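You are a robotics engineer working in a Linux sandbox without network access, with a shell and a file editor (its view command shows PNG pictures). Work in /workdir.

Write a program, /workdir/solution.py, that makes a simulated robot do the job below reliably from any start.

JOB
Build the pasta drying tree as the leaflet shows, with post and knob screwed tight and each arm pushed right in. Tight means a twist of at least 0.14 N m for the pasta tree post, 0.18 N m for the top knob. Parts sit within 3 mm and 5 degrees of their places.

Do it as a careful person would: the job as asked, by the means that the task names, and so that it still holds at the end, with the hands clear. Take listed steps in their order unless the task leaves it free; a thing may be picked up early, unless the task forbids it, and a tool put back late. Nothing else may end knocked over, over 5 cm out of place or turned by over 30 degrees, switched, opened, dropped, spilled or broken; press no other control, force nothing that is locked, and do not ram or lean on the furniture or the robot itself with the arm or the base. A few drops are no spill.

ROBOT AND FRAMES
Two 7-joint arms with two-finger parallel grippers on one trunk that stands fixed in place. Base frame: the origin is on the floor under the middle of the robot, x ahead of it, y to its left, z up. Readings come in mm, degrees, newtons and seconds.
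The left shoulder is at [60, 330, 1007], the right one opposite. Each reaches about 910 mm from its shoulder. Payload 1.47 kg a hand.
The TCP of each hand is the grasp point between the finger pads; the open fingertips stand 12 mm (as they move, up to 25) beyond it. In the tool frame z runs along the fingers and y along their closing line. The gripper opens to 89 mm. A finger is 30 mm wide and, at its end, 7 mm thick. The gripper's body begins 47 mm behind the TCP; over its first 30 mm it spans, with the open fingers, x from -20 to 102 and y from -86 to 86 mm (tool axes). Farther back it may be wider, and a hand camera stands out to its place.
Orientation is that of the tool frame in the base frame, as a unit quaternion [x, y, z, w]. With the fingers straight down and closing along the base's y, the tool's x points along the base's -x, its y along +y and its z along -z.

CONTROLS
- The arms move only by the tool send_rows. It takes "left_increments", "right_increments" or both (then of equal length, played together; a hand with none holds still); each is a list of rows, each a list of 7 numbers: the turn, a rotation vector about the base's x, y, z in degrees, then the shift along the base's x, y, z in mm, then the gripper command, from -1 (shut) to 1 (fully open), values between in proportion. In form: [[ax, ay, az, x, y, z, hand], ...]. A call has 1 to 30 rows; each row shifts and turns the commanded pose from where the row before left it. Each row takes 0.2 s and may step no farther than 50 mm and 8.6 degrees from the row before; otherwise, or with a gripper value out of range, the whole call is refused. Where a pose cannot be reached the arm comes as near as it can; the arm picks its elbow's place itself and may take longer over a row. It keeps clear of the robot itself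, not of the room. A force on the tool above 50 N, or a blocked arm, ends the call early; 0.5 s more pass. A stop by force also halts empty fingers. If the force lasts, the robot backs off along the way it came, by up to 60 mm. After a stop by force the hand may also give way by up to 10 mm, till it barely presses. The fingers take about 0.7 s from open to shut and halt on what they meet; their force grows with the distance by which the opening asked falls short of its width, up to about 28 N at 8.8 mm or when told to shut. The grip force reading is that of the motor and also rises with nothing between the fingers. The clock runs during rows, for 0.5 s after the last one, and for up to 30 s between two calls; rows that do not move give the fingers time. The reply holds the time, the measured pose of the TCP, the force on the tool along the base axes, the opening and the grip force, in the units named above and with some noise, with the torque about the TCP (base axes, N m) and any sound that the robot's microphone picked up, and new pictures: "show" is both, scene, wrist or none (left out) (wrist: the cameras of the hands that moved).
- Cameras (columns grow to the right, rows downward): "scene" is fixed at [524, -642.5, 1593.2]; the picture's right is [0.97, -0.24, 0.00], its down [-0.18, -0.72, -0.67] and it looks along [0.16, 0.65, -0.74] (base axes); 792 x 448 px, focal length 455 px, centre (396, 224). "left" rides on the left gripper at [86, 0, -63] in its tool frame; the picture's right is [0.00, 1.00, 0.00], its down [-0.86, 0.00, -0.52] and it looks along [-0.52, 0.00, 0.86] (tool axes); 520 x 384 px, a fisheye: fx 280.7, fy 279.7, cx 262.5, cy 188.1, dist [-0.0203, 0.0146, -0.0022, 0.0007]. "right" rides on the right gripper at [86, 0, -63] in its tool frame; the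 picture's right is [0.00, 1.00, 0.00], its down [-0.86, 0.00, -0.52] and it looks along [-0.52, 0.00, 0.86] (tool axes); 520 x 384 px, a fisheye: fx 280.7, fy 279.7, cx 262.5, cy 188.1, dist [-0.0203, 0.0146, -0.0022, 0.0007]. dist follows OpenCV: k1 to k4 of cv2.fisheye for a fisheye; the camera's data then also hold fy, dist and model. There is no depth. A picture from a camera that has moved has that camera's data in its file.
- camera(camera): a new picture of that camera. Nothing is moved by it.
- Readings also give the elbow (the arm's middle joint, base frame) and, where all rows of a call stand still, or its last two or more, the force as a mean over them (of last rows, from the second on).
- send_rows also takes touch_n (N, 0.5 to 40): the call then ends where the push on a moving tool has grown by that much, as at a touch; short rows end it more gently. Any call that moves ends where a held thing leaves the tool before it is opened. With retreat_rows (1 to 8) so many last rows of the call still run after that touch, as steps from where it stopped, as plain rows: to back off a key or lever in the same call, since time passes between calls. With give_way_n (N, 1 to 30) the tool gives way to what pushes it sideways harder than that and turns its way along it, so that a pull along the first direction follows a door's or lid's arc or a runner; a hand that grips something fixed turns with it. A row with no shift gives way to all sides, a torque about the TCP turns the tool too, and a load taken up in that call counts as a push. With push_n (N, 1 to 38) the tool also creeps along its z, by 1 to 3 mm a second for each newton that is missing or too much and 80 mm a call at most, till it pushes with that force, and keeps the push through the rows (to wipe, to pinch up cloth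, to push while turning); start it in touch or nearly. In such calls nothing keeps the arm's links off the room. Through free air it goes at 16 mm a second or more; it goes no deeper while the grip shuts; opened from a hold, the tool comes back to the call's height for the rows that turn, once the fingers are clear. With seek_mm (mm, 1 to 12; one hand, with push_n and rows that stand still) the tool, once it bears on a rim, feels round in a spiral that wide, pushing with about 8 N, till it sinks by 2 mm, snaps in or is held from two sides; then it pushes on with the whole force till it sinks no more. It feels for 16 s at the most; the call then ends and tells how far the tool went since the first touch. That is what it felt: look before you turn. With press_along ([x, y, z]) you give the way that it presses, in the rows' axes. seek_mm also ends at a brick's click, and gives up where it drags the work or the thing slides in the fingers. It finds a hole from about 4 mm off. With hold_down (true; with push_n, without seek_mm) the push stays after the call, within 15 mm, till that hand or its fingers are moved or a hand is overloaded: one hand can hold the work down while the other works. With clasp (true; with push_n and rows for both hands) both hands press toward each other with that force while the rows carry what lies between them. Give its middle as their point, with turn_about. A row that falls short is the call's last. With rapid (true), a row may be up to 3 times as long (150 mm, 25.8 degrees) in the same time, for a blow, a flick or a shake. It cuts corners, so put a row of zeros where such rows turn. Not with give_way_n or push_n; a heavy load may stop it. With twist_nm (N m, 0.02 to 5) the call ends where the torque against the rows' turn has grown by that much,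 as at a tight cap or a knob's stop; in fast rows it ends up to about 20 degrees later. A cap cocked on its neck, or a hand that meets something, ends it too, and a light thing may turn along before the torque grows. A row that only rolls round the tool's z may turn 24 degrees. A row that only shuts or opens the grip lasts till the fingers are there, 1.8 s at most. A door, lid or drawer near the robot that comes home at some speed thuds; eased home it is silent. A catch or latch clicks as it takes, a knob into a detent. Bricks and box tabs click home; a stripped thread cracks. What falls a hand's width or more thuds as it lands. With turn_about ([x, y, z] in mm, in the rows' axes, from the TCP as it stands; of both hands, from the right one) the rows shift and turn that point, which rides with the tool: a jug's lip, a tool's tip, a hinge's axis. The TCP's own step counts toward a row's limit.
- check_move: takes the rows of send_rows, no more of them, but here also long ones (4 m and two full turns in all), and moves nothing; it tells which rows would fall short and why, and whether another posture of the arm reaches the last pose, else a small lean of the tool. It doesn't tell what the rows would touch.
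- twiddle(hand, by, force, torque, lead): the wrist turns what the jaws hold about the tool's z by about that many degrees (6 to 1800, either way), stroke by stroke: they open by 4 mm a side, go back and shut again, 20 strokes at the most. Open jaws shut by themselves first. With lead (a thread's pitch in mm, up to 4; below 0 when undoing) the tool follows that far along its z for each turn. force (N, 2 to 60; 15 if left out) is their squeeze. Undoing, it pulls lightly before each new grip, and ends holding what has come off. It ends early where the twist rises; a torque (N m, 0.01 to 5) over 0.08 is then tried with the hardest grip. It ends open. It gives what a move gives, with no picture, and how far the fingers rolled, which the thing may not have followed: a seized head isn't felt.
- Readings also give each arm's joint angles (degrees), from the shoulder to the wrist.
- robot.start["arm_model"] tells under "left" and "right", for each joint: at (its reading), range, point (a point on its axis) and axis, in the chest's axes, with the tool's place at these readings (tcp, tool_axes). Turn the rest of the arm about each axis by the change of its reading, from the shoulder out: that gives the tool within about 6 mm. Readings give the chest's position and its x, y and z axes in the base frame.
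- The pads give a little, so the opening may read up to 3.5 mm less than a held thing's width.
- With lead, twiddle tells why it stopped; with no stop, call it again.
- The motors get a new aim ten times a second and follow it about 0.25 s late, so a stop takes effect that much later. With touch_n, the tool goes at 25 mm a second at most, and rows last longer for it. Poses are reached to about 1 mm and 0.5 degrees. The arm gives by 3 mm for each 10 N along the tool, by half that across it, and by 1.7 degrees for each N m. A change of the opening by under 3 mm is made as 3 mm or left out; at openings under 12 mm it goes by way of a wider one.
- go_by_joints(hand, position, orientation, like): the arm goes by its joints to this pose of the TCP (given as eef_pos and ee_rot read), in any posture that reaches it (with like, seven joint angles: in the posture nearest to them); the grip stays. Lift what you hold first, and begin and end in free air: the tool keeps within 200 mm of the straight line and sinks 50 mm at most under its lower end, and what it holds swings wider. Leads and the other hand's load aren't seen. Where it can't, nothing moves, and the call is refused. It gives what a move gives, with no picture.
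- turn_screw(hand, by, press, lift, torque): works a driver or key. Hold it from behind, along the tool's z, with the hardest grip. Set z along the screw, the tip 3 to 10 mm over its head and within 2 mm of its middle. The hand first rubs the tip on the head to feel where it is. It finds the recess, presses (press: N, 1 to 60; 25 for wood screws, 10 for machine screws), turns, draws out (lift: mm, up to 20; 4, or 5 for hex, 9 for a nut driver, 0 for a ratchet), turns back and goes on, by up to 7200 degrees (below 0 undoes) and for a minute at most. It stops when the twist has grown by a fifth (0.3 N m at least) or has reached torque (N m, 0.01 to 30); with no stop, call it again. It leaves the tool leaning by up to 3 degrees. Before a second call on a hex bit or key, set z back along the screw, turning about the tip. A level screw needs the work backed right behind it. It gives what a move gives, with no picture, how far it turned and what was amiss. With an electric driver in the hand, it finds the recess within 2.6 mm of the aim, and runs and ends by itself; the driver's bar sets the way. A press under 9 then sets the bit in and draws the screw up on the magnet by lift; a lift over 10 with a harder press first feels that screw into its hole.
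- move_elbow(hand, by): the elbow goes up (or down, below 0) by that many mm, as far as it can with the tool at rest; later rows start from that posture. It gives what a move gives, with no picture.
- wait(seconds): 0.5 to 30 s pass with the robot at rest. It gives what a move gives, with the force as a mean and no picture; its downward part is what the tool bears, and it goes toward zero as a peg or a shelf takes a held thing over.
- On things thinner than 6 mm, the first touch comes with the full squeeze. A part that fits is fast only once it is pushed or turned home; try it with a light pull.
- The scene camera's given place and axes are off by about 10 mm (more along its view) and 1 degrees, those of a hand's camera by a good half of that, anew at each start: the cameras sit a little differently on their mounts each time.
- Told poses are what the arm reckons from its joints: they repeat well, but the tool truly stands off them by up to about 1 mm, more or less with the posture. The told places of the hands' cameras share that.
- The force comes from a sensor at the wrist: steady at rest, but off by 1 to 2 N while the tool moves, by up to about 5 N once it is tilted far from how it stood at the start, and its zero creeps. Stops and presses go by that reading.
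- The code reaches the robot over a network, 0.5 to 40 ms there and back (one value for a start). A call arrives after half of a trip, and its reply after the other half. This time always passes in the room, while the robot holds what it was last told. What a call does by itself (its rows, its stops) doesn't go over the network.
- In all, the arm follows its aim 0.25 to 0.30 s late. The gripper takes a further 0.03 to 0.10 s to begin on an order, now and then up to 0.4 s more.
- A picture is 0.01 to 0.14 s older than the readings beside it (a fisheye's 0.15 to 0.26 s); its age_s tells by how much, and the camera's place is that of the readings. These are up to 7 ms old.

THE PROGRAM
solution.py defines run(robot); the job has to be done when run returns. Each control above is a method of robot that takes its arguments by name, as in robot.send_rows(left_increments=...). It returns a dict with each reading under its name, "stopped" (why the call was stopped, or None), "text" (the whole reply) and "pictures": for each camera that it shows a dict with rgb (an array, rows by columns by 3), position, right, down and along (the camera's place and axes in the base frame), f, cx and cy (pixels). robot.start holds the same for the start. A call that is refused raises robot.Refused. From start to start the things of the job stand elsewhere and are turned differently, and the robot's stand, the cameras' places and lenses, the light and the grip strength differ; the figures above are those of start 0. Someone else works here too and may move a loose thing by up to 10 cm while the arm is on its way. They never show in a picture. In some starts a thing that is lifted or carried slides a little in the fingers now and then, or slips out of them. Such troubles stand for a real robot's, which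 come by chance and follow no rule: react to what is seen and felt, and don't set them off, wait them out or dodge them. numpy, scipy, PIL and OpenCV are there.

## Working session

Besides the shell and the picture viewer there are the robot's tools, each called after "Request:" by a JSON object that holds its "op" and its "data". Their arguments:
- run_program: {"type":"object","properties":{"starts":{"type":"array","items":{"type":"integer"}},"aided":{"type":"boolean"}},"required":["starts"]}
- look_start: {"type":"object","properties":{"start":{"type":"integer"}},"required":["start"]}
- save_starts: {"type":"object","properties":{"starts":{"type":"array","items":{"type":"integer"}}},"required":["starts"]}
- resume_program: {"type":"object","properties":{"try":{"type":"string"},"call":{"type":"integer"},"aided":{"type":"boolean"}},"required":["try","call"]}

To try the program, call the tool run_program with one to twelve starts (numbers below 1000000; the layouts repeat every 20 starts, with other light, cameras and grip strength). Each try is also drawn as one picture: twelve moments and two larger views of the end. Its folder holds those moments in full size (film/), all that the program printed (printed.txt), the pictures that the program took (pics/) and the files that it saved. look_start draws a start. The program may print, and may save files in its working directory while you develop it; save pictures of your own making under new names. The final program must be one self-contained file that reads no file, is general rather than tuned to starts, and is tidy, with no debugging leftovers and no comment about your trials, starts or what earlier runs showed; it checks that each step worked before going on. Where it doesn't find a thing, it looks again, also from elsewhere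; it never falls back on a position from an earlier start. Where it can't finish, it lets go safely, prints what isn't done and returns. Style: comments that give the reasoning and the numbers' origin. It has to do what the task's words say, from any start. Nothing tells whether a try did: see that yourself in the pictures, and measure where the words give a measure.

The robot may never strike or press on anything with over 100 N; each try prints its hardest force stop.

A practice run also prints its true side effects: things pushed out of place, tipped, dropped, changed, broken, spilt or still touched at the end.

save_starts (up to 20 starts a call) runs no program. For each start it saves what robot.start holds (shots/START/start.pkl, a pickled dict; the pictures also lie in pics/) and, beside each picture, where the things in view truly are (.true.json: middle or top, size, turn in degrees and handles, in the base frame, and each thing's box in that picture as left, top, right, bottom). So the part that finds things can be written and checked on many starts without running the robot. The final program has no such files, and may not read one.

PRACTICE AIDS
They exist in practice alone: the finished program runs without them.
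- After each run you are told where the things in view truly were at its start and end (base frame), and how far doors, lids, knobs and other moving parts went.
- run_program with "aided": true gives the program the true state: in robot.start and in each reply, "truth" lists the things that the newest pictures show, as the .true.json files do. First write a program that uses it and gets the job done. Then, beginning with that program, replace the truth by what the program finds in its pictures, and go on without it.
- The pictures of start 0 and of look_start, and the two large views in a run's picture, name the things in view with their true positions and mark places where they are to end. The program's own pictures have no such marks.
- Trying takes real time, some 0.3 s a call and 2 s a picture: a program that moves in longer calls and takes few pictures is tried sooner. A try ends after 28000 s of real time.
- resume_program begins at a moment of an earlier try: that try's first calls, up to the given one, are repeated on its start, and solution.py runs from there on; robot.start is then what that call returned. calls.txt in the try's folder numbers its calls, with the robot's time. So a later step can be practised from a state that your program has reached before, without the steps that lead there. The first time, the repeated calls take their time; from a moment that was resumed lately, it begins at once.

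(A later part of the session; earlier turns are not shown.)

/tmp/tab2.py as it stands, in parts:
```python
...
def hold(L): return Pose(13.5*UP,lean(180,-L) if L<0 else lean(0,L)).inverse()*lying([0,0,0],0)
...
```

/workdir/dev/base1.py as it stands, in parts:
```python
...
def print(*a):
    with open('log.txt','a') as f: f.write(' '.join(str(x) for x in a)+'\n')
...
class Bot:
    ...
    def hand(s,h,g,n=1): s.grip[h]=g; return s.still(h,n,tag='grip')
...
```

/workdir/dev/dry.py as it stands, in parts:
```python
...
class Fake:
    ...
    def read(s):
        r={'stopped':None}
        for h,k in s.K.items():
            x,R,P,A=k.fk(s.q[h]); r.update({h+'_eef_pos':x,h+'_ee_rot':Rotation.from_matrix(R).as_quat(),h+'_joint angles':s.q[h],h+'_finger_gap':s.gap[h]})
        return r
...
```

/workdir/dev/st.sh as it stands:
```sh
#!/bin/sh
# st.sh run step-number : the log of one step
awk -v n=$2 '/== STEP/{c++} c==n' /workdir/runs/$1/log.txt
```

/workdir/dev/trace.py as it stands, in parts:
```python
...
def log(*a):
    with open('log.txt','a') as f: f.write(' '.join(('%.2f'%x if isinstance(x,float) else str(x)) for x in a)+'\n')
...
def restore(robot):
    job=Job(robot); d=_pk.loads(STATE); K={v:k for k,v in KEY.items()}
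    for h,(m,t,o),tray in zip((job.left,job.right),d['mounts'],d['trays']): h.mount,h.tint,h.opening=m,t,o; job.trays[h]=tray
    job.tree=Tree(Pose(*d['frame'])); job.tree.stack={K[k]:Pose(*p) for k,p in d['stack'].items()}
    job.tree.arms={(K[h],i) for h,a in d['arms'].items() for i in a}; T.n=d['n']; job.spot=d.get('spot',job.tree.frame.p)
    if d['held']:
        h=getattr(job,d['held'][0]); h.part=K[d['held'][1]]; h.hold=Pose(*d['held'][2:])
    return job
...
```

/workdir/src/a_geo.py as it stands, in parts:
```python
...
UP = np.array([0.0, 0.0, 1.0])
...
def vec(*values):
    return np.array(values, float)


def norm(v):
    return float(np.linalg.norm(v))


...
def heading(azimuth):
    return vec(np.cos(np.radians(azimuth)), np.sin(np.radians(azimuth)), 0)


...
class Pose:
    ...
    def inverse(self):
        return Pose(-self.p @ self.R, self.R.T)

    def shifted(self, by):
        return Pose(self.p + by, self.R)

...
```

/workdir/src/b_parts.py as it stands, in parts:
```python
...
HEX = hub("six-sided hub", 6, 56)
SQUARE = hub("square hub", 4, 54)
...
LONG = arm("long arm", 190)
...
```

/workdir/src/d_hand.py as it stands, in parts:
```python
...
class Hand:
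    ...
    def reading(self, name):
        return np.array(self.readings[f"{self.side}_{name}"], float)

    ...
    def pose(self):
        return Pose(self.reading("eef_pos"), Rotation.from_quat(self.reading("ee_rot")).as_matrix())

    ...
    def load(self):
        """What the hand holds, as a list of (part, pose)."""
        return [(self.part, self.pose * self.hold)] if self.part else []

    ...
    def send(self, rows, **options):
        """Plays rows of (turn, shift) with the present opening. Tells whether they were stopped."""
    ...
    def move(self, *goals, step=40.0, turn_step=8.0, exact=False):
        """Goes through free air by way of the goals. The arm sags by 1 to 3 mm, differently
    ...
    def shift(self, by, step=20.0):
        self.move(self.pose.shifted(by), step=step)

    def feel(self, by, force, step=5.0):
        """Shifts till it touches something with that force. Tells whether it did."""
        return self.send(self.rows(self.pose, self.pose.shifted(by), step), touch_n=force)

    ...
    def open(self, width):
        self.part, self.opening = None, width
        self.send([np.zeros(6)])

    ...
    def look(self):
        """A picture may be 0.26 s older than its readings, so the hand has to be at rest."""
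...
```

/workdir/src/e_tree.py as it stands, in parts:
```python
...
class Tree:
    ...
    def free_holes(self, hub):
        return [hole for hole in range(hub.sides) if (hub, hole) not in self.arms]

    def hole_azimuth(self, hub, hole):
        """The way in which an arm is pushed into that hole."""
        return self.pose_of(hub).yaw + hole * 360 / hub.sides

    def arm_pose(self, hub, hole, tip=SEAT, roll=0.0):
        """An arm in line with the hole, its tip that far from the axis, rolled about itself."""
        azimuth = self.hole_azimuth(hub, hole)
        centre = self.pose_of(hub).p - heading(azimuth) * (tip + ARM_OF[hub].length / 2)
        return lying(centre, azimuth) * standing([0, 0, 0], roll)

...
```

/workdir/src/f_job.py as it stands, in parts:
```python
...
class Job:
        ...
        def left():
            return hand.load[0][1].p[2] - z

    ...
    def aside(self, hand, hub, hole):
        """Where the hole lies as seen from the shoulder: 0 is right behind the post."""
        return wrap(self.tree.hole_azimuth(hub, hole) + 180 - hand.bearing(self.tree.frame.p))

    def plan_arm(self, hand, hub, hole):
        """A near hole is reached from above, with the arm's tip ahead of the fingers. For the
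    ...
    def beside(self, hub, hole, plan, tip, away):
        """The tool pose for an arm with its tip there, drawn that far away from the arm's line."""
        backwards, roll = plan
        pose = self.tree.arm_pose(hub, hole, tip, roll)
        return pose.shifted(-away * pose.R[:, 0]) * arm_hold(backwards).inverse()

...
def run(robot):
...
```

```bash
cd /workdir && dev/st.sh 034_start0 12 | grep -v take.move | awk '/come_down/{p=1} p' | cut -c1-150 | head -60; dev/st.sh 034_start15 19 | grep -E "LOOK|TRUE|ARM|locate" | cut -c1-330;  dev/st.sh 034_start15 21 | grep -E "LOOK|ARM|locate" | cut -c1-330
```

```text
   come_down.move l t916 [603.3 188.1 975.5] az0.5 F [ 0.4 -1.6 -0.6] Tz0.10 g9.6 J 6 10 -12 125 94 65 -51 
LOOK 064_add_arm t917 call 708
   held-true [ 0.3 -0.1  0.6] ztop [965.0, 977.0] tilt 83 yaw 0.00
   TRUE foot [628  52 761] y-162 t0; six- [628  53 931] y-60 t0; L r125.5 z971 y0; squa [ 628   52 1002] y-91 t0; spac [628  52 967] y-11 t0; post [62
   locate True by [ 0.8 -1. ] 0.0 err [ 0.6 -1.6] -0.3 s 0.73
   add_arm.move l t919 [764.4  62.9 935.3] az-0.3 F [ 0.3 -1.6 -0.1] Tz0.09 g9.6 J 15 42 -9 84 102 56 -41 
   enter.move l t920 [754.7  63.6 934.6] az-0.3 F [ 0.6 -1.8  0. ] Tz0.07 g9.6 J 15 41 -8 87 102 56 -42 
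   push.feel l t922 [748.9  64.2 935.4] az0.2 F [ 0.3 -1.8  0. ] Tz0.14 g9.6 J 15 39 -8 89 102 56 -43 STOP stopped in row 7 (left hand): the force on 
   enter.shift l t923 [755.   64.1 935.4] az-0.3 F [ 0.4 -1.6 -0.2] Tz0.09 g9.6 J 15 41 -8 87 102 56 -42 
   enter.move l t924 [754.6  63.6 935.2] az-0.7 F [ 0.4 -1.9 -0.6] Tz0.09 g9.6 J 16 40 -8 87 102 55 -42 
   enter.move l t925 [754.7  63.3 936.3] az0.0 F [ 0.3 -1.8 -0.3] Tz0.12 g9.6 J 15 40 -8 87 102 56 -42 
   push.feel l t927 [748.5  64.4 936.2] az0.0 F [ 0.3 -1.8 -0.8] Tz0.10 g9.6 J 15 39 -8 89 102 56 -43 STOP stopped in row 7 (left hand): the force on 
   enter.shift l t928 [755.3  63.9 937.2] az0.0 F [ 0.4 -1.7 -0.3] Tz0.08 g9.6 J 15 40 -8 87 102 56 -42 
   enter.move l t929 [754.5  61.6 935.3] az0.0 F [ 0.2 -1.7 -0.6] Tz0.11 g9.6 J 15 41 -8 87 102 55 -42 
   enter.move l t929 [754.7  62.8 934.9] az-1.3 F [ 0.3 -2.  -0.3] Tz0.12 g9.6 J 15 41 -8 87 102 56 -43 
   enter.move l t930 [754.9  62.7 935.5] az-0.3 F [ 0.2 -1.4 -0.1] Tz0.10 g9.6 J 15 40 -8 87 102 55 -42 
   push.feel l t932 [748.9  63.2 935.5] az-0.4 F [ 0.5 -1.5 -0.2] Tz0.09 g9.6 J 15 39 -8 89 102 55 -43 STOP stopped in row 7 (left hand): the force on
   enter.shift l t933 [755.   62.9 936. ] az-0.3 F [ 0.3 -1.8 -0.1] Tz0.12 g9.6 J 15 40 -8 87 102 55 -42 
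   enter.move l t934 [754.7  61.8 933.7] az-0.4 F [ 0.4 -1.8 -0.1] Tz0.10 g9.6 J 15 41 -8 87 102 55 -42 
   enter.move l t935 [755.1  62.8 934. ] az-0.3 F [ 0.6 -1.9 -0.4] Tz0.08 g9.6 J 15 41 -8 87 102 55 -42 
   push.feel l t937 [749.7  63.2 934.6] az0.7 F [ 1.  -1.5  0.6] Tz0.08 g9.6 J 15 40 -8 88 102 55 -43 STOP stopped in row 6 (left hand): the force on 
   enter.shift l t938 [755.2  62.5 934.3] az-0.3 F [ 0.2 -1.7 -0.4] Tz0.11 g9.6 J 15 41 -8 87 102 55 -42 
   enter.move l t939 [753.7  63.9 933.1] az-0.2 F [ 0.2 -1.7 -0.3] Tz0.12 g9.6 J 15 41 -8 87 102 56 -43 
   enter.move l t939 [754.9  63.8 933.6] az-0.5 F [ 0.1 -2.  -0.2] Tz0.14 g9.6 J 15 41 -8 87 102 55 -42 
   push.feel l t941 [751.5  63.8 933.3] az-0.5 F [ 0.8 -2.  -0.6] Tz0.15 g9.6 J 15 40 -8 88 102 55 -43 STOP stopped in row 5 (left hand): the force on
   enter.shift l t942 [754.5  63.2 933.3] az-0.5 F [ 0.3 -1.8 -0.6] Tz0.11 g9.6 J 15 40 -8 87 102 55 -42 
   enter.move l t943 [755.1  65.2 934.2] az-0.5 F [ 0.1 -1.6 -0.3] Tz0.12 g9.6 J 15 40 -8 87 102 55 -42 
   push.feel l t944 [750.2  65.3 934.6] az-0.0 F [ 0.6 -1.6  0.1] Tz0.11 g9.6 J 15 40 -7 88 102 55 -43 STOP stopped in row 6 (left hand): the force on
   enter.shift l t945 [754.9  65.4 933.8] az-0.5 F [ 0.  -1.9 -0.3] Tz0.15 g9.6 J 15 40 -8 87 102 55 -42 
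   enter.move l t946 [754.7  65.  935.5] az-0.1 F [ 0.2 -2.  -0.3] Tz0.13 g9.6 J 14 40 -7 87 102 56 -42 
   push.feel l t948 [749.   64.5 935.1] az0.5 F [ 0.2 -2.3 -0.3] Tz0.15 g9.6 J 15 39 -7 89 102 55 -43 STOP stopped in row 6 (left hand): the force on 
   enter.shift l t949 [754.7  64.9 935.8] az-0.1 F [ 0.3 -1.5 -0.2] Tz0.09 g9.6 J 14 40 -7 87 102 55 -42 
   enter.move l t950 [754.9  63.6 937.2] az-0.3 F [ 0.3 -1.9 -0.4] Tz0.10 g9.6 J 15 40 -7 87 101 55 -42 
   push.feel l t952 [748.8  64.3 936.2] az-0.5 F [ 0.3 -1.8 -1.2] Tz0.13 g9.6 J 15 39 -7 89 102 55 -43 STOP stopped in row 6 (left hand): the force on
   enter.shift l t952 [755.4  63.6 937.8] az-0.5 F [ 0.3 -1.9 -0.2] Tz0.12 g9.6 J 15 40 -7 87 101 55 -42 
   enter.move l t953 [754.4  62.5 936.8] az0.4 F [-0.1 -1.7 -0.2] Tz0.16 g9.6 J 14 40 -7 87 102 55 -42 
   enter.move l t954 [754.4  62.5 937. ] az-0.5 F [ 0.5 -1.7 -0.4] Tz0.08 g9.6 J 15 40 -7 87 101 55 -42 
   push.feel l t956 [749.9  63.2 936.4] az-0.3 F [ 0.6 -1.3 -0.5] Tz0.07 g9.6 J 15 39 -7 88 102 55 -43 STOP stopped in row 6 (left hand): the force on
   enter.shift l t957 [754.   62.  936.8] az-0.1 F [ 0.3 -1.9 -0.4] Tz0.12 g9.6 J 15 40 -7 87 101 55 -42 
   enter.move l t958 [755.3  61.7 935.8] az-0.1 F [ 0.3 -1.7 -0.1] Tz0.11 g9.6 J 15 40 -7 87 101 55 -42 
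   enter.move l t959 [754.   61.  936.7] az-0.1 F [ 0.2 -1.7 -0.3] Tz0.11 g9.6 J 15 40 -7 87 102 55 -42 
   enter.move l t960 [755.2  61.5 935.5] az-1.6 F [ 0.5 -1.6 -0.5] Tz0.07 g9.6 J 15 40 -7 87 102 55 -43 
   enter.move l t961 [754.4  61.6 936.6] az-0.0 F [ 0.2 -1.9 -0.2] Tz0.13 g9.6 J 15 40 -7 87 101 55 -42 
   push.feel l t962 [751.4  61.8 936.3] az-0.5 F [ 0.7 -2.2  0. ] Tz0.17 g9.6 J 15 40 -7 88 102 55 -43 STOP stopped in row 5 (left hand): the force on
   enter.shift l t963 [754.4  61.2 936.6] az-0.5 F [ 0.4 -1.9 -0.2] Tz0.10 g9.6 J 15 40 -7 87 101 55 -42 
   enter.move l t964 [754.5  60.9 934.2] az0.4 F [ 0.3 -1.7 -0.2] Tz0.11 g9.6 J 14 40 -7 87 102 55 -42 
   enter.move l t965 [755.2  60.6 935.5] az-0.0 F [ 0.2 -1.8 -0.2] Tz0.12 g9.6 J 15 40 -7 87 101 55 -42 
   enter.move l t966 [754.2  60.8 934.4] az-0.0 F [ 0.2 -1.8 -0.3] Tz0.12 g9.6 J 15 40 -7 87 102 55 -42 
   enter.move l t966 [754.3  61.6 934. ] az-1.2 F [ 0.3 -2.  -0.3] Tz0.11 g9.6 J 14 41 -6 87 102 55 -43 
   push.feel l t968 [751.4  61.6 934.6] az-1.2 F [ 0.9 -1.9 -0.2] Tz0.14 g9.6 J 14 40 -6 88 102 55 -44 STOP stopped in row 5 (left hand): the force on
   enter.shift l t969 [754.   62.  934.6] az-1.2 F [ 0.4 -1.6 -0.2] Tz0.09 g9.6 J 14 40 -6 87 102 55 -43 
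   enter.move l t970 [755.6  60.7 933.3] az0.4 F [ 0.3 -2.  -0.3] Tz0.12 g9.6 J 14 41 -7 86 101 55 -42 
   enter.move l t971 [754.5  61.  933.4] az-1.0 F [ 0.3 -1.7 -0.2] Tz0.11 g9.6 J 14 41 -6 87 101 55 -43 
   push.feel l t972 [751.3  61.8 933.6] az-1.4 F [ 1.1 -2.  -0.1] Tz0.14 g9.6 J 14 40 -6 88 102 55 -43 STOP stopped in row 5 (left hand): the force on
   enter.shift l t973 [754.8  61.1 933.3] az-1.2 F [ 0.3 -1.6 -0.1] Tz0.10 g9.6 J 14 41 -6 87 102 55 -43 
   enter.move l t974 [754.8  62.5 932.5] az0.3 F [ 0.4 -1.7 -0.3] Tz0.10 g9.6 J 14 41 -6 87 101 55 -42 
   enter.move l t975 [754.1  62.8 932.5] az-1.0 F [ 0.4 -2.2 -0.2] Tz0.12 g9.6 J 14 41 -6 87 102 55 -43 
   enter.move l t975 [754.8  62.3 932.2] az-0.8 F [ 0.5 -1.8 -0.4] Tz0.09 g9.6 J 14 41 -6 87 102 55 -43 
   push.feel l t977 [751.4  61.7 932.1] az0.8 F [ 1.3 -2.   0.1] Tz0.10 g9.6 J 14 40 -6 88 102 55 -43 STOP stopped in row 5 (left hand): the force on 
   enter.shift l t978 [754.7  62.1 931.8] az0.7 F [ 0.6 -1.9 -0.3] Tz0.08 g9.6 J 14 41 -6 87 101 55 -42 
LOOK 096_sight_arm t1407 call 1072
   TRUE foot [641  43 761] y-67 t0; six- [641  43 931] y-59 t0; L r106.0 z928 y1; L r105.6 z928 y62; L r105.8 z928 y-59; L r106.6 z928 y-119; L r106.3 z928 y-59; L r107.0 z928 y2; squa [ 642   43 1002] y-89 t0; spac [641  43 967] y-14 t0; post [641  43 898] y-100 t0; top  [ 641   43 1032] y-78 t0;
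   locate True by [-0.1 -0. ] 0.1 err [ 0.5 -0.6] 0.3 s 0.87
   ARM tip None true 252.19
LOOK 097_look_round t1410 call 1075
   TRUE foot [641  43 761] y-67 t0; six- [641  43 931] y-59 t0; L r106.0 z928 y1; L r105.6 z928 y62; L r105.8 z928 y-59; L r106.6 z928 y-119; L r106.3 z928 y-59; L r107.0 z928 y2; squa [ 642   43 1002] y-89 t0; spac [641  43 967] y-14 t0; post [641  43 898] y-100 t0; top  [ 641   43 1032] y-78 t0;
LOOK 098_take t1413 call 1078
LOOK 099_take t1424 call 1089
LOOK 100_add_arm t1434 call 1096
   TRUE foot [641  43 761] y-67 t0; six- [641  43 931] y-59 t0; L r106.0 z928 y1; L r105.6 z928 y62; L r105.8 z928 y-59; L r106.6 z928 y-119; L r106.3 z928 y-59; L r107.0 z928 y2; squa [ 642   43 1002] y-89 t0; S r125.0 z1042 y0; spac [641  43 967] y-14 t0; post [641  43 898] y-100 t0; top  [ 641   43 1032] y-78 t0;
   locate True by [-0.2 -0. ] 0.0 err [ 0.3 -0.6] 0.3 s 0.89
LOOK 101_sight_arm t1460 call 1116
   TRUE foot [641  43 761] y-67 t0; six- [641  43 931] y-59 t0; L r106.0 z928 y1; L r105.6 z928 y62; L r105.8 z928 y-59; L r106.6 z928 y-119; L r106.3 z928 y-59; L r107.0 z928 y2; squa [ 642   43 1002] y-89 t0; S r79.0 z1000 y3; spac [641  43 967] y-14 t0; post [641  43 898] y-100 t0; top  [ 641   43 1032] y-78 t0;
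   locate True by [ 0.  -0.1] -0.1 err [ 0.5 -0.7] 0.3 s 0.89
   ARM tip None true 10.53
LOOK 107_sight_arm t1628 call 1266
   locate True by [1.4 1.9] 10.4 err [-0.1 -0.7] 0.7 s 0.80
   ARM tip 9.53 true 11.58
LOOK 108_sight_arm t1651 call 1283
   locate True by [-0.  -0.2] 0.1 err [-0.1 -0.9] 0.8 s 0.90
   ARM tip 25.49 true 11.58
```

```bash
cd /workdir && cat dev/show.py dev/vlib.py dev/m2.py dev/ar.py
```

```text
# show.py cols scale run/num ... : saved looks with the program's model drawn in
exec(open('dev/vlib.py').read())
ims=[]
for f in sys.argv[3:]:
    v=load2('runs/'+f); th=(v.tree.things() if v.tree else [])+v.load
    ims.append(draw(v,th,float(sys.argv[2]),th))
sheet(ims,int(sys.argv[1]))
import pickle,glob,sys,time
for _f in ('a_geo','b_parts','c_view'): exec(open('/workdir/src/%s.py'%_f).read())
np.set_printoptions(precision=2,suppress=True,linewidth=200)
TINT={}
def load(f,mount=np.zeros(6),tint=None):
    d=pickle.load(open(f,'rb')); l=d['last']
    h=min(('left','right'),key=lambda h:norm(np.array(l[h+'_eef_pos'])-d['pic']['position']))
    if isinstance(mount,dict): mount=mount[h]
    if tint is None:
        k=f.rsplit('/',1)[0]+'/c%s0.pkl'%h[0]
        if k not in TINT: TINT[k]=table_tint(load(k,mount,0))
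        tint=TINT[k]
    v=View(d['pic'],Pose(l[h+'_eef_pos'],Rotation.from_quat(l[h+'_ee_rot']).as_matrix()),l[h+'_finger_gap'],mount,tint); v.truth=d['truth']; v.hand=h; v.name=f; return v
def true(v,n): return [x for x in v.truth if n in x['name']]
RUNS=sorted(glob.glob('runs/01[67]_start*'),key=lambda s:int(s.split('start')[1]))
MOUNTS=pickle.load(open('dev/mounts.pkl','rb'))
KEY={FOOT:'foot',POST:'post',HEX:'six',SQUARE:'square',SPACER:'spacer',KNOB:'knob',LONG:'long',SHORT:'short'}
def draw(v,things,sc=2,others=(),text=''):
    hidden=v.blind
    im=cv2.resize(v.rgb[...,::-1],None,fx=sc,fy=sc,interpolation=cv2.INTER_CUBIC)
    cs,_=cv2.findContours(cv2.resize(np.uint8(hidden),None,fx=sc,fy=sc),cv2.RETR_LIST,cv2.CHAIN_APPROX_NONE); cv2.drawContours(im,cs,-1,(255,0,255),1)
    for part,pose in things:
        P,W=v.contour(part,pose,[o for o in others if o[1] is not pose])
        if len(P)==0: continue
        px,n,s=v.edges(P,W,2); q=v.project(P); ok=(np.linalg.norm(px-q,axis=1)<0.9)&(s>WEAK_EDGE)
        for p,o in zip(q,ok): cv2.circle(im,tuple(np.int32(np.round((p+.5)*sc-.5))),1 if sc>2 else 0,(0,255,0) if o else (0,0,255),-1)
    cv2.putText(im,v.name[5:-4]+' '+text,(4,16),0,0.55,(0,255,255),1)
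    return im
def sheet(ims,cols,out='v/a.png'):
    h,w=ims[0].shape[:2]; M=np.zeros((h*-(-len(ims)//cols),w*cols,3),np.uint8)
    for k,i in enumerate(ims): M[k//cols*h:k//cols*h+h,k%cols*w:k%cols*w+w]=i
    cv2.imwrite(out,M)
for _f in ('d_hand','e_tree'): exec(open('/workdir/src/%s.py'%_f).read())
PART={v:k for k,v in KEY.items()}
def load2(f):
    f=glob.glob(f+'*.pkl')[0] if not f.endswith('.pkl') else f
    d=pickle.load(open(f,'rb')); l=d['last']; h=d['side']
    v=View(d['pic'],Pose(l[h+'_eef_pos'],Rotation.from_quat(l[h+'_ee_rot']).as_matrix()),l[h+'_finger_gap'],d['mount'],d['tint']); v.truth=d['truth']; v.name=f; v.side=h; v.last=l
    v.tree=None
    if d['tree']:
        t=d['tree']; v.tree=Tree(Pose(*t['frame'])); v.tree.stack={PART[k]:Pose(*p) for k,p in t['stack'].items()}
        v.tree.arms={(PART[h],i) for h,a in t['arms'].items() for i in a}
    v.load=[(PART[d['held'][0]],v.tool*Pose(*d['held'][1:]))] if d['held'] else []
    return v
exec(open('/workdir/dev/vlib.py').read())
ims=[]
for f in sys.argv[1:]:
    v=load2('runs/'+f); t=v.tree; t.locate(v,spin=True)
    for hub,hole in t.arms:
        if hub is not SQUARE: continue
        part,seated=ARM_OF[hub],t.arm_pose(hub,hole); others,side=t.besides(seated),seated.R[:,1]
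        drooped=seated.nudged(np.r_[-0.03*part.length/2*UP,-2*side])
        fr=shifts(5,seated.axis)+shifts(2,side)+turns(1,UP)
        R=[fit([v],part,drooped.shifted(-o*seated.axis),fr,7,others) for o in (0,7,14)]
        print(v.eye.p,t.frame.p,[(round(SEAT+(seated.p-p.p)@seated.axis,1),round(s,2)) for p,s in R], drooped(vec(0,0,part.low)))
        p,s=best(*R); im=draw(v,[(part,p)],6,others); c=np.int32(v.project(p(vec(0,0,part.low))[None])[0]*6)
        ims.append(im[max(c[1]-150,0):max(c[1]-150,0)+450,c[0]-250:c[0]+250])
sheet(ims,3)
# ar.py runs... : per arm: locate errors, tries to enter
import sys,re,numpy as np
np.set_printoptions(precision=1,suppress=True)
for r in sys.argv[1:]:
    print('--',r)
    for blk in open(f'/workdir/runs/{r}/log.txt').read().split('== STEP ')[1:]:
        if not blk.startswith('add_arm'): continue
        L=blk.split('\n'); out=[L[0].split()[1][0]]; look=None; n=0; home=False
        for l in L:
            if l.startswith('LOOK'): look=l.split()[1][4:]
            v=[np.array(x.split(),float) for x in re.findall(r'\[([-0-9. ]+)\]',l)]
            if 'held-true' in l: out.append('held %s'%v[0])
            if 'locate' in l and len(v)>1: out.append('%s %s>%s'%(look[:5],v[1]-v[0],v[1]) if look=='add_arm' else 'top %s'%v[1])
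            if 'enter.shift' in l: n+=1
            if 'ARM tip' in l: out.append('misses %d tip %s/%s'%(n,l.split()[2],l.split()[4]))
            if 'SETBACK' in l: out.append('!!'+l[8:40])
        print(*out)
```

```bash
cd /workdir && cat > dev/pu.py <<'E'
# pu.py run... : pushes of each arm that had misses, relative to the first aim (along, side, up)
import sys,re,numpy as np
np.set_printoptions(precision=1,suppress=True,linewidth=200)
for r in sys.argv[1:]:
    print('--',r)
    for k,blk in enumerate(open(f'/workdir/runs/{r}/log.txt').read().split('== STEP ')[1:]):
        if not blk.startswith('add_arm'): continue
        L=blk.split('\n'); P=[]; last=None; aim=None
        for l in L:
            m=re.search(r'^ +(\S+) . t\d+ \[([-0-9. ]+)\] az(\S+) F \[([-0-9. ]+)\]',l)
            if not m: continue
            p=np.array(m[2].split(),float)
            if m[1].startswith('push_home'): break
            if m[1]=='push.feel': P.append((last,p,'STOP' in l,float(m[3])))
            if m[1]=='enter.move': last=p
        if not P: continue
        way=P[0][1]-P[0][0]; way[2]=0; a=np.degrees(np.arctan2(way[1],way[0]))
        d=max(P,key=lambda x:np.linalg.norm(x[1]-x[0])); way=d[1]-d[0]; a=np.degrees(np.arctan2(way[1],way[0])); a=np.round(a/30)*30
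        w=np.array([np.cos(np.radians(a)),np.sin(np.radians(a)),0]); B=np.array([w,np.cross([0,0,1],w),[0,0,1]])
        if len(P)>1: print(k+1,L[0].split()[1][0],'way',a,'FAIL' if "didn't go in" in blk else 'ok',' '.join('(%.1f,%.1f)%.1f'%(*(B@(p-P[0][0]))[1:],(B@(p-P[0][0]))[0]) for s,p,st,az in P))
E
python dev/pu.py 034_start0 034_start4 034_start11 034_start15 034_start7 034_start8 034_start12 034_start13 034_start16 034_start14 | cut -c1-330
```

```text
-- 034_start0
12 l way 180.0 FAIL (-0.6,0.8)5.8 (-0.8,1.6)6.2 (0.4,0.9)5.8 (0.4,0.0)5.0 (-0.2,-1.3)3.2 (-1.7,0.0)4.5 (-0.9,0.5)5.7 (-0.7,1.6)5.9 (0.4,1.8)4.8 (1.8,1.7)3.3 (2.0,0.0)3.3 (1.8,-1.0)3.4 (1.9,-2.5)3.3 (0.0,-2.5)3.2 (-1.6,-1.8)3.3 (-3.0,-0.9)3.1 (-2.3,0.7)5.1 (-2.1,1.1)5.1 (-1.9,1.7)5.1
13 l way 180.0 FAIL (-0.9,0.7)5.7 (-0.5,2.0)5.8 (0.0,0.5)5.2 (0.2,-0.1)5.1 (-0.1,-0.8)3.7 (-2.3,0.3)4.9 (-1.5,0.8)6.2 (-1.0,1.9)6.3 (0.1,2.1)4.9 (1.9,1.2)3.7 (2.6,0.3)3.8 (2.0,-0.9)3.8 (0.4,-2.0)3.7 (0.3,-2.1)3.8 (-1.7,-1.9)3.7 (-2.6,-0.2)4.6 (-2.4,0.0)5.0 (-2.7,1.6)4.9 (-2.5,1.6)5.5
14 l way 180.0 ok (-0.5,0.6)7.2 (-0.5,2.1)22.0
15 l way 120.0 FAIL (-0.2,0.7)6.5 (0.0,1.5)6.7 (1.3,0.7)6.3 (2.4,0.1)5.5 (0.5,-1.2)4.6 (-1.0,-0.6)4.9 (-0.2,0.8)6.0 (0.6,2.5)5.9 (1.5,1.5)5.8 (2.3,1.6)6.1 (3.0,0.1)5.9 (3.1,-0.4)6.0 (2.3,-3.0)4.2 (0.8,-3.3)4.5 (-0.8,-2.7)4.4 (-2.4,-2.0)4.4 (-1.8,0.8)4.3 (-1.7,1.3)4.3 (-1.2,2.5)4.1
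16 l way 120.0 FAIL (0.0,0.6)6.6 (0.3,1.5)6.7 (1.2,1.1)5.9 (2.0,-0.3)5.8 (0.7,-1.0)4.8 (-1.9,0.1)4.5 (-0.6,1.1)6.8 (0.3,2.5)5.3 (1.4,2.1)5.6 (1.5,1.1)6.5 (2.7,0.3)6.7 (3.0,-1.1)5.2 (2.1,-2.6)4.2 (0.3,-2.8)4.1 (-1.0,-2.9)4.2 (-1.9,-1.7)4.0 (-2.0,-0.2)3.9 (-2.0,1.2)4.0 (-1.4,3.0)4.0
17 l way 120.0 ok (-0.8,0.1)19.4 (-0.7,0.5)22.9
18 l way -120.0 FAIL (-0.6,0.8)6.4 (-0.4,1.5)5.9 (0.7,0.8)6.4 (1.1,-0.5)6.1 (-0.1,-0.6)6.3 (-0.9,0.2)6.1 (-1.4,0.9)6.4 (-0.5,3.8)4.2 (1.1,3.4)4.3 (1.3,1.7)5.5 (2.5,-0.3)4.3 (2.4,-1.5)4.4 (0.8,-1.5)5.3 (0.2,-2.4)4.3 (-1.2,-1.5)5.1 (-3.0,-0.7)4.0 (-3.3,0.7)4.3 (-2.4,1.5)5.0 (-1.5,1.6)5.2
20 l way 60.0 ok (-0.1,-0.6)6.1 (0.1,0.5)5.5 (0.6,-0.5)6.4 (-0.4,-0.8)21.1
21 l way -60.0 ok (-0.2,-0.2)5.8 (-0.7,0.7)5.2 (0.8,0.5)4.5 (-0.2,-0.1)4.9 (-0.4,-0.3)5.1 (-1.2,-0.1)5.4 (-1.8,0.8)20.2
-- 034_start4
12 l way -180.0 ok (-0.6,1.1)6.5 (-0.8,2.3)7.4 (0.5,1.2)6.9 (1.0,0.7)21.6
14 l way -120.0 FAIL (0.4,0.1)5.3 (0.5,0.4)5.3 (1.4,0.7)4.2 (1.5,-0.7)4.0 (1.0,-0.5)4.4 (-0.1,-0.9)4.6 (-1.3,0.9)4.3 (-0.1,3.1)2.6 (1.6,1.8)3.7 (2.1,1.4)3.2 (2.9,0.3)2.5 (2.7,-1.4)2.6 (1.8,-2.5)2.8 (0.1,-2.9)2.7 (-0.1,-1.4)4.2 (-1.2,-1.4)3.8 (-2.4,0.4)2.7 (-2.0,1.3)3.6 (-0.7,3.1)2.8
21 r way 90.0 ok (0.3,-0.3)6.5 (-0.2,1.2)5.7 (1.2,0.2)15.6 (1.5,0.4)18.3
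22 r way 0.0 ok (0.2,-1.3)5.0 (0.3,1.4)3.3 (1.6,-0.2)4.4 (1.1,-0.8)5.3 (0.3,-1.4)18.9
-- 034_start11
12 l way 180.0 FAIL (-0.7,0.2)6.0 (-0.5,0.3)5.9 (0.3,0.5)5.3 (0.6,-0.6)5.6 (0.5,-0.5)5.7 (-1.3,-1.0)5.4 (-0.7,0.6)6.2 (0.3,2.7)3.9 (1.3,1.9)4.9 (2.7,1.6)3.9 (2.7,0.1)3.8 (2.9,-2.0)4.0 (1.4,-2.1)4.2 (0.4,-3.3)3.9 (-1.3,-2.2)3.5 (-1.8,-0.6)5.3 (-2.2,0.2)5.2 (-2.2,1.1)5.0 (-1.2,1.3)5.0
17 l way -60.0 ok (0.7,-0.2)19.0 (0.8,-0.2)19.0 (0.8,-0.2)19.0
20 r way -150.0 FAIL (-0.5,0.8)1.2 (0.3,-0.3)2.1 (1.8,0.0)2.8 (2.5,-1.9)2.9 (1.7,-2.4)0.8 (0.6,-1.6)0.7 (-1.2,0.5)1.5 (0.4,1.9)1.6 (1.9,1.3)2.6 (3.1,0.2)3.3 (2.4,-1.2)2.9 (2.2,-3.0)2.6 (1.6,-4.4)1.8 (0.8,-3.8)1.4 (-0.8,-3.8)0.4 (-1.3,-2.4)0.4 (-1.7,-0.8)0.3 (-1.9,0.5)0.1 (-0.3,1.3)0.7
23 r way -150.0 FAIL (0.0,0.1)0.9 (-0.5,1.6)2.0 (1.3,1.0)2.4 (1.2,-0.5)2.3 (-0.1,-1.2)1.6 (-1.0,-1.0)1.6 (-1.3,0.8)1.2 (-0.7,2.8)1.3 (1.0,2.1)2.0 (2.2,1.4)2.2 (2.4,0.3)2.3 (2.6,-2.2)2.2 (1.6,-2.6)1.6 (-0.2,-3.2)1.1 (-1.5,-1.7)0.8 (-2.8,-1.1)0.6 (-2.6,0.0)0.8 (-2.7,1.4)0.5 (-1.9,2.0)0.7
-- 034_start15
15 l way 60.0 FAIL (0.4,0.1)5.4 (1.1,0.5)5.6 (1.3,0.9)6.1 (2.2,0.0)5.6 (0.5,-0.9)5.5 (-0.6,-1.3)4.7 (0.4,0.3)5.2 (0.8,2.6)4.2 (1.3,2.9)3.4 (2.9,1.3)5.2 (2.3,-0.2)5.2 (2.4,-1.0)5.2 (1.9,-2.6)3.7 (0.8,-2.7)3.7 (-0.6,-3.2)3.8 (-2.3,-1.0)3.5 (-2.3,0.1)3.8 (-1.5,1.9)3.6 (-1.0,2.7)3.7
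17 l way -60.0 ok (0.3,0.0)19.0 (0.0,-0.1)19.0 (0.1,-0.1)19.0
18 l way 0.0 ok (0.5,0.1)14.6 (0.3,-0.5)19.3
20 r way -150.0 FAIL (-0.2,0.3)2.1 (0.4,0.3)2.3 (1.2,-0.8)2.7 (2.2,-2.0)3.2 (0.3,-2.1)1.8 (-1.0,-1.6)1.3 (-1.8,0.5)1.1 (0.6,0.7)2.1 (1.4,1.6)2.4 (2.5,0.0)3.2 (3.5,-1.5)3.5 (3.2,-2.3)2.9 (2.0,-6.6)1.7 (1.0,-3.8)1.3 (-0.4,-3.0)0.7 (-1.8,-2.3)-0.0 (-2.2,-0.5)-0.1 (-1.0,0.4)0.3 (-0.7,1.3)0.5
-- 034_start7
13 l way 120.0 ok (-0.0,1.0)6.7 (-0.5,1.6)6.4 (2.3,0.6)4.4 (0.9,0.0)5.4 (0.9,-1.4)4.4 (0.0,0.2)5.6 (-0.6,1.6)21.2
16 l way -60.0 ok (0.5,-0.3)5.9 (-0.2,1.7)4.1 (1.5,-0.4)5.8 (1.2,-0.5)5.5 (0.3,-1.5)6.6 (-0.9,-0.5)21.2
19 r way -90.0 ok (0.1,0.7)7.2 (0.6,1.1)7.1 (0.9,0.8)6.7 (0.7,0.1)20.4
-- 034_start8
15 l way 60.0 ok (0.2,-0.2)5.5 (0.7,1.3)3.4 (2.1,0.5)5.2 (2.0,-1.1)20.5
16 l way -60.0 ok (-0.1,-0.1)19.0 (-0.1,0.0)19.1 (-0.0,0.0)19.0
21 r way 0.0 ok (-0.3,-0.1)4.9 (0.0,0.0)4.1 (1.3,0.3)4.0 (1.4,-1.5)3.3 (0.4,-2.0)3.7 (-0.4,-0.7)18.8
-- 034_start12
15 l way 60.0 ok (0.5,0.0)4.8 (0.4,0.5)4.4 (1.9,0.1)5.1 (2.5,-0.5)19.9
-- 034_start13
12 l way 180.0 FAIL (-0.3,0.0)6.3 (-0.5,0.9)6.0 (0.7,0.6)6.3 (0.6,-0.8)6.3 (-0.1,-1.2)6.9 (-1.1,-0.7)6.0 (-1.5,0.1)6.4 (-0.3,1.9)4.7 (1.1,1.9)4.7 (2.0,1.5)4.2 (2.9,-0.6)4.4 (1.9,-1.5)4.2 (0.6,-1.6)5.7 (-0.6,-2.6)4.3 (-1.5,-1.6)5.4 (-1.8,-1.2)5.1 (-2.9,0.5)4.9 (-2.5,1.4)5.7 (-1.6,1.5)5.5
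17 l way -60.0 ok (-0.4,0.2)6.7 (-0.4,1.7)6.5 (-0.3,1.1)6.5 (1.4,-0.1)4.5 (0.2,-0.4)6.0 (-1.0,0.2)6.6 (-0.9,0.9)21.6
19 r way -180.0 FAIL (1.0,0.2)5.0 (-0.1,0.8)6.1 (1.5,0.8)4.5 (1.4,-0.5)4.0 (0.5,-2.1)3.3 (-1.1,0.0)4.6 (-0.8,0.3)6.3 (0.9,1.3)5.2 (1.0,2.0)4.5 (2.3,0.7)4.1 (4.2,-0.2)3.3 (2.9,-1.0)3.8 (1.8,-3.1)3.2 (0.3,-3.5)3.4 (-1.2,-2.2)3.3 (-1.8,-1.3)3.6 (-2.6,-0.4)3.0 (-2.5,1.0)3.3 (-0.4,1.0)4.8
21 r way -90.0 ok (0.3,0.1)6.7 (-0.1,0.9)6.7 (1.2,0.9)7.6 (1.8,-0.6)14.5 (1.2,-0.4)20.6
22 r way 90.0 ok (-0.1,-1.2)5.3 (-0.4,0.0)3.8 (0.8,-0.2)4.0 (0.2,-0.8)5.3 (-0.1,-1.4)18.4
23 r way 0.0 ok (-0.2,-0.5)6.0 (0.6,0.4)5.2 (1.2,0.1)4.8 (1.9,-1.2)3.9 (-0.1,-1.4)6.1 (-1.0,-0.6)19.9
-- 034_start16
12 l way 180.0 FAIL (-1.1,0.8)5.8 (0.3,1.2)4.8 (0.4,1.2)4.8 (1.5,0.0)5.0 (0.2,-0.1)5.5 (-1.4,0.3)4.6 (-0.6,1.0)5.7 (0.4,4.1)3.3 (1.3,2.8)4.0 (1.3,2.2)4.5 (0.8,-0.3)4.6 (1.6,-0.4)4.9 (1.2,-2.9)3.3 (-0.2,-1.3)4.9 (-1.8,-2.5)3.3 (-3.2,-1.1)3.1 (-3.1,0.3)3.3 (-1.7,1.7)4.4 (-1.9,3.7)3.2
13 l way -180.0 FAIL (0.1,-0.8)3.8 (0.7,1.9)5.7 (1.0,1.7)5.4 (1.6,0.2)4.8 (0.9,-1.0)4.0 (-0.0,0.5)6.3 (-0.7,1.7)5.9 (0.7,3.6)3.9 (2.1,3.7)3.9 (3.6,2.4)3.7 (2.7,1.1)3.9 (2.5,-1.1)3.8 (2.2,-1.4)3.9 (0.9,-1.4)3.9 (-0.4,-2.4)3.7 (-1.6,-0.1)4.4 (-0.7,1.0)5.9 (-1.5,2.6)4.4 (-0.6,2.3)5.2
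15 l way 120.0 FAIL (0.0,0.2)4.5 (0.1,1.1)4.7 (2.1,1.1)4.9 (2.2,-0.2)4.8 (0.7,-0.6)4.7 (-0.1,-0.7)4.7 (-0.7,0.1)4.6 (0.6,3.0)4.8 (1.7,2.7)4.9 (2.8,1.5)4.7 (3.3,0.1)5.3 (3.4,-1.2)4.6 (2.5,-2.3)4.7 (1.0,-1.9)4.5 (-0.4,-2.2)4.7 (-1.0,-1.4)4.6 (-1.6,0.4)4.4 (-1.9,1.4)4.5 (-0.1,1.8)4.4
16 l way 120.0 ok (0.3,0.0)6.1 (-0.1,1.2)21.0
18 l way 60.0 ok (0.4,-0.2)6.5 (-0.1,0.5)6.0 (1.4,0.8)5.9 (1.3,-0.3)6.4 (0.2,-0.7)21.5
20 l way -0.0 ok (0.8,-1.2)5.6 (-0.3,0.8)3.8 (1.1,-0.7)5.5 (1.1,-0.9)20.6
22 r way -90.0 ok (0.1,0.2)6.9 (0.2,0.3)7.1 (1.2,0.3)7.8 (0.2,-0.4)20.8
24 r way 0.0 ok (0.0,-0.5)13.2 (0.4,-0.5)17.9 (0.3,-0.4)20.4
-- 034_start14
12 l way 180.0 ok (-0.7,0.3)5.8 (-0.2,1.0)4.9 (0.7,0.6)4.8 (0.1,-0.8)20.4
13 l way 120.0 ok (-1.0,0.4)6.5 (-1.4,1.3)21.5
14 l way -120.0 ok (0.6,-0.3)5.5 (-0.3,1.5)4.5 (1.0,0.3)19.7
15 l way 60.0 ok (0.3,0.2)18.7 (0.2,0.0)20.0
18 r way -180.0 FAIL (0.3,0.5)6.4 (0.1,0.8)6.0 (1.0,0.8)6.2 (1.5,-0.7)5.1 (0.4,0.0)5.9 (-0.4,-0.1)6.2 (-0.7,0.7)6.2 (0.1,2.3)4.7 (2.0,2.3)4.9 (3.9,1.3)3.9 (3.1,0.0)4.3 (3.0,-0.7)4.8 (1.2,-2.2)3.8 (1.2,-2.1)3.9 (-0.3,-2.2)3.7 (-2.0,-0.9)3.8 (-2.1,0.1)3.6 (-2.1,0.5)3.7 (-1.1,2.2)4.1
19 r way -180.0 FAIL (-0.1,0.2)6.3 (-0.1,0.6)6.1 (0.2,0.6)5.9 (0.5,-0.3)5.7 (-0.4,-0.4)5.3 (-0.6,0.0)5.8 (-1.1,0.5)6.8 (-0.7,2.1)4.3 (1.2,1.7)4.8 (3.0,1.2)4.0 (3.0,-0.6)3.9 (1.4,-0.6)5.1 (1.3,-2.3)3.9 (-0.4,-2.7)3.8 (-0.8,-2.5)3.7 (-2.5,-1.5)3.8 (-3.1,-0.4)3.9 (-2.8,1.0)3.8 (-1.7,2.3)4.1
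21 r way -150.0 FAIL (-0.3,0.2)1.5 (0.5,-0.1)1.6 (2.0,-0.8)2.2 (2.0,-2.5)1.6 (1.4,-2.5)1.8 (-0.9,-1.7)1.0 (-0.9,-0.9)0.8 (0.7,0.4)1.7 (1.1,0.4)1.9 (2.6,0.0)2.5 (2.7,-2.1)1.6 (2.8,-2.9)2.2 (2.2,-5.3)1.5 (0.9,-4.6)0.8 (-1.1,-5.4)-0.5 (-1.3,-3.2)-0.7 (-1.6,-2.2)-0.7 (-1.0,-0.9)-0.5 (-0.8,0.5)-0.1
```

```bash
cd /workdir && cat dev/res.py dev/mk.sh; python dev/show.py 2 1.6 034_start15/101 034_start11/$(ls runs/034_start11 | grep sight_arm | sed -n 10p | cut -c1-3) 034_start15/108 034_start0/$(dev/st.sh 034_start0 23 | grep sight_arm | grep LOOK | tail -1 | cut -c6-8)
```

```text
# res.py run look-number experiment.py : dev build that resumes with the program's state at that look (or state call number: sNNN)
import sys,glob,pickle,subprocess
run,n,exp=sys.argv[1:4]
S=sorted(glob.glob(f'runs/{run}/state_*.pk'))
if n[0]=='s':
    d=pickle.load(open(f'runs/{run}/state_%04d.pk'%int(n[1:]),'rb')); d['held']=None
else:
    d=pickle.load(open(S[0],'rb')); l=pickle.load(open(glob.glob(f'runs/{run}/{n}_*.pkl')[0],'rb'))
    d.update(l['tree']); d['held']=l['held'] and (l['side'],*l['held']); d['n']=int(n)
    d['mounts']=[(m,t,0 if l['held'] and l['side']==h else l['last'][h+'_finger_gap']) for (m,t,o),h in zip(d['mounts'],('left','right'))]
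    print([x.strip() for x in open(f'runs/{run}/log.txt') if x.startswith('LOOK '+n)])
open('/tmp/exp.py','w').write('STATE=%r\n'%pickle.dumps(d)+open(exp).read())
subprocess.run(['dev/mk.sh','dev','/tmp/exp.py'])
#!/bin/sh
# mk.sh final | dev [experiment file]
cd /workdir
if [ "$1" = final ]; then cat src/*.py > solution.py; else cat src/*.py dev/trace.py $2 > solution.py; fi
python -m py_compile solution.py && wc -l solution.py
```

View /workdir/v/a.png

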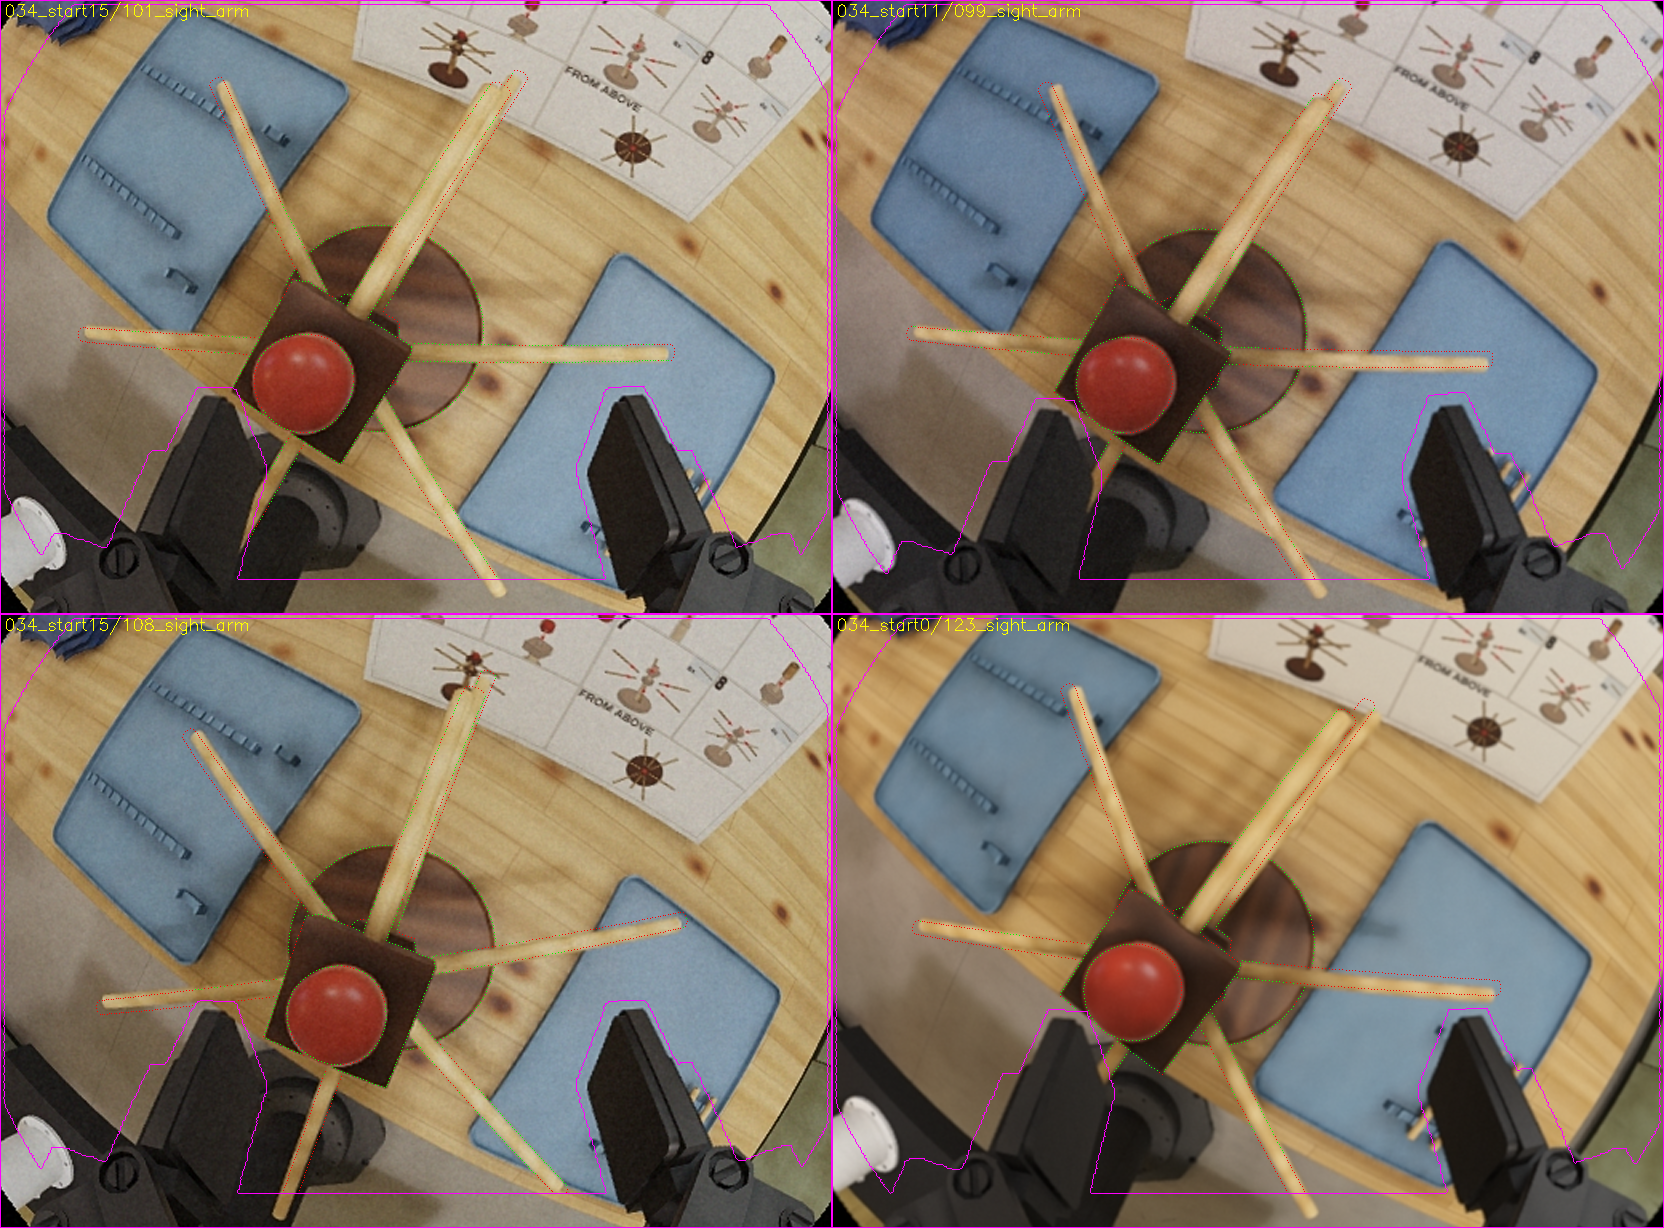

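```bash
cd /workdir && cat > /tmp/e1.py <<'E'
def experiment(robot):
    j=restore(robot); tree=j.tree; hand=j.left if j.left.part else j.right
    hub=HEX if hand.part is LONG else SQUARE
    hole=min(tree.free_holes(hub),key=lambda h:abs(j.aside(hand,hub,h)))
    backwards,roll=plan=j.plan_arm(hand,hub,hole)
    hand.move(j.beside(hub,hole,plan,50,35),j.beside(hub,hole,plan,42,0),step=25)
    clear=hub.width/2+4; way=heading(tree.hole_azimuth(hub,hole)); side=np.cross(UP,way)
    aim=tree.arm_pose(hub,hole,clear,roll).shifted((1.6*np.cos(np.radians(roll))-1)*UP)
    def tip(): return j.tip(hand,hub,hole)
    def poke(f=3,step=1.5): hand.feel(way*(tip()-17),f,step); return tip()
    def stir(r,press,n=8):
        path=[vec(0,0,0),*(r*(np.cos(a)*side+np.sin(a)*UP)+press*way for a in np.linspace(0,2*np.pi,n+1)),press*way]
        hand.send([np.r_[0,0,0,s] for s in np.diff(path,axis=0)])
    def twist(deg,press):
        c=hand.load[0][1].p-hand.pose.p
        hand.send([np.r_[0,0,0,press*way]]+[np.r_[way*deg/2*s,0,0,0] for s in (1,1,-1,-1,-1,-1,1,1)],turn_about=c.tolist())
    V=dict(A=lambda:None,B=lambda:stir(1.2,1.0),C=lambda:twist(6,1.0),E=lambda:poke(5),F=lambda:stir(2.0,1.0,12))
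    for name,f in V.items():
        out=[]
        for a,u in ((0,0),(-0.8,1.5),(0.4,1.5),(-1.8,1.0),(-0.8,2.5)):
            hand.move(aim.shifted(a*side+u*UP)*hand.hold.inverse(),step=10,exact=True)
            t0=poke(); t1=t2=t0
            if t0>20 and name!='A':
                f(); t1=tip(); F=hand.reading('ft_force'); t2=poke()
            out.append('%.1f/%.1f/%.1f'%(t0,t1,t2))
            hand.shift(-way*(clear-tip()),step=4)
        log('RESULT',name,*out); print(name,*out)
        hand.look()
E
python dev/res.py 034_start0 064 /tmp/e1.py
```

```text
1710 solution.py
['LOOK 064_add_arm t917 call 708']
```

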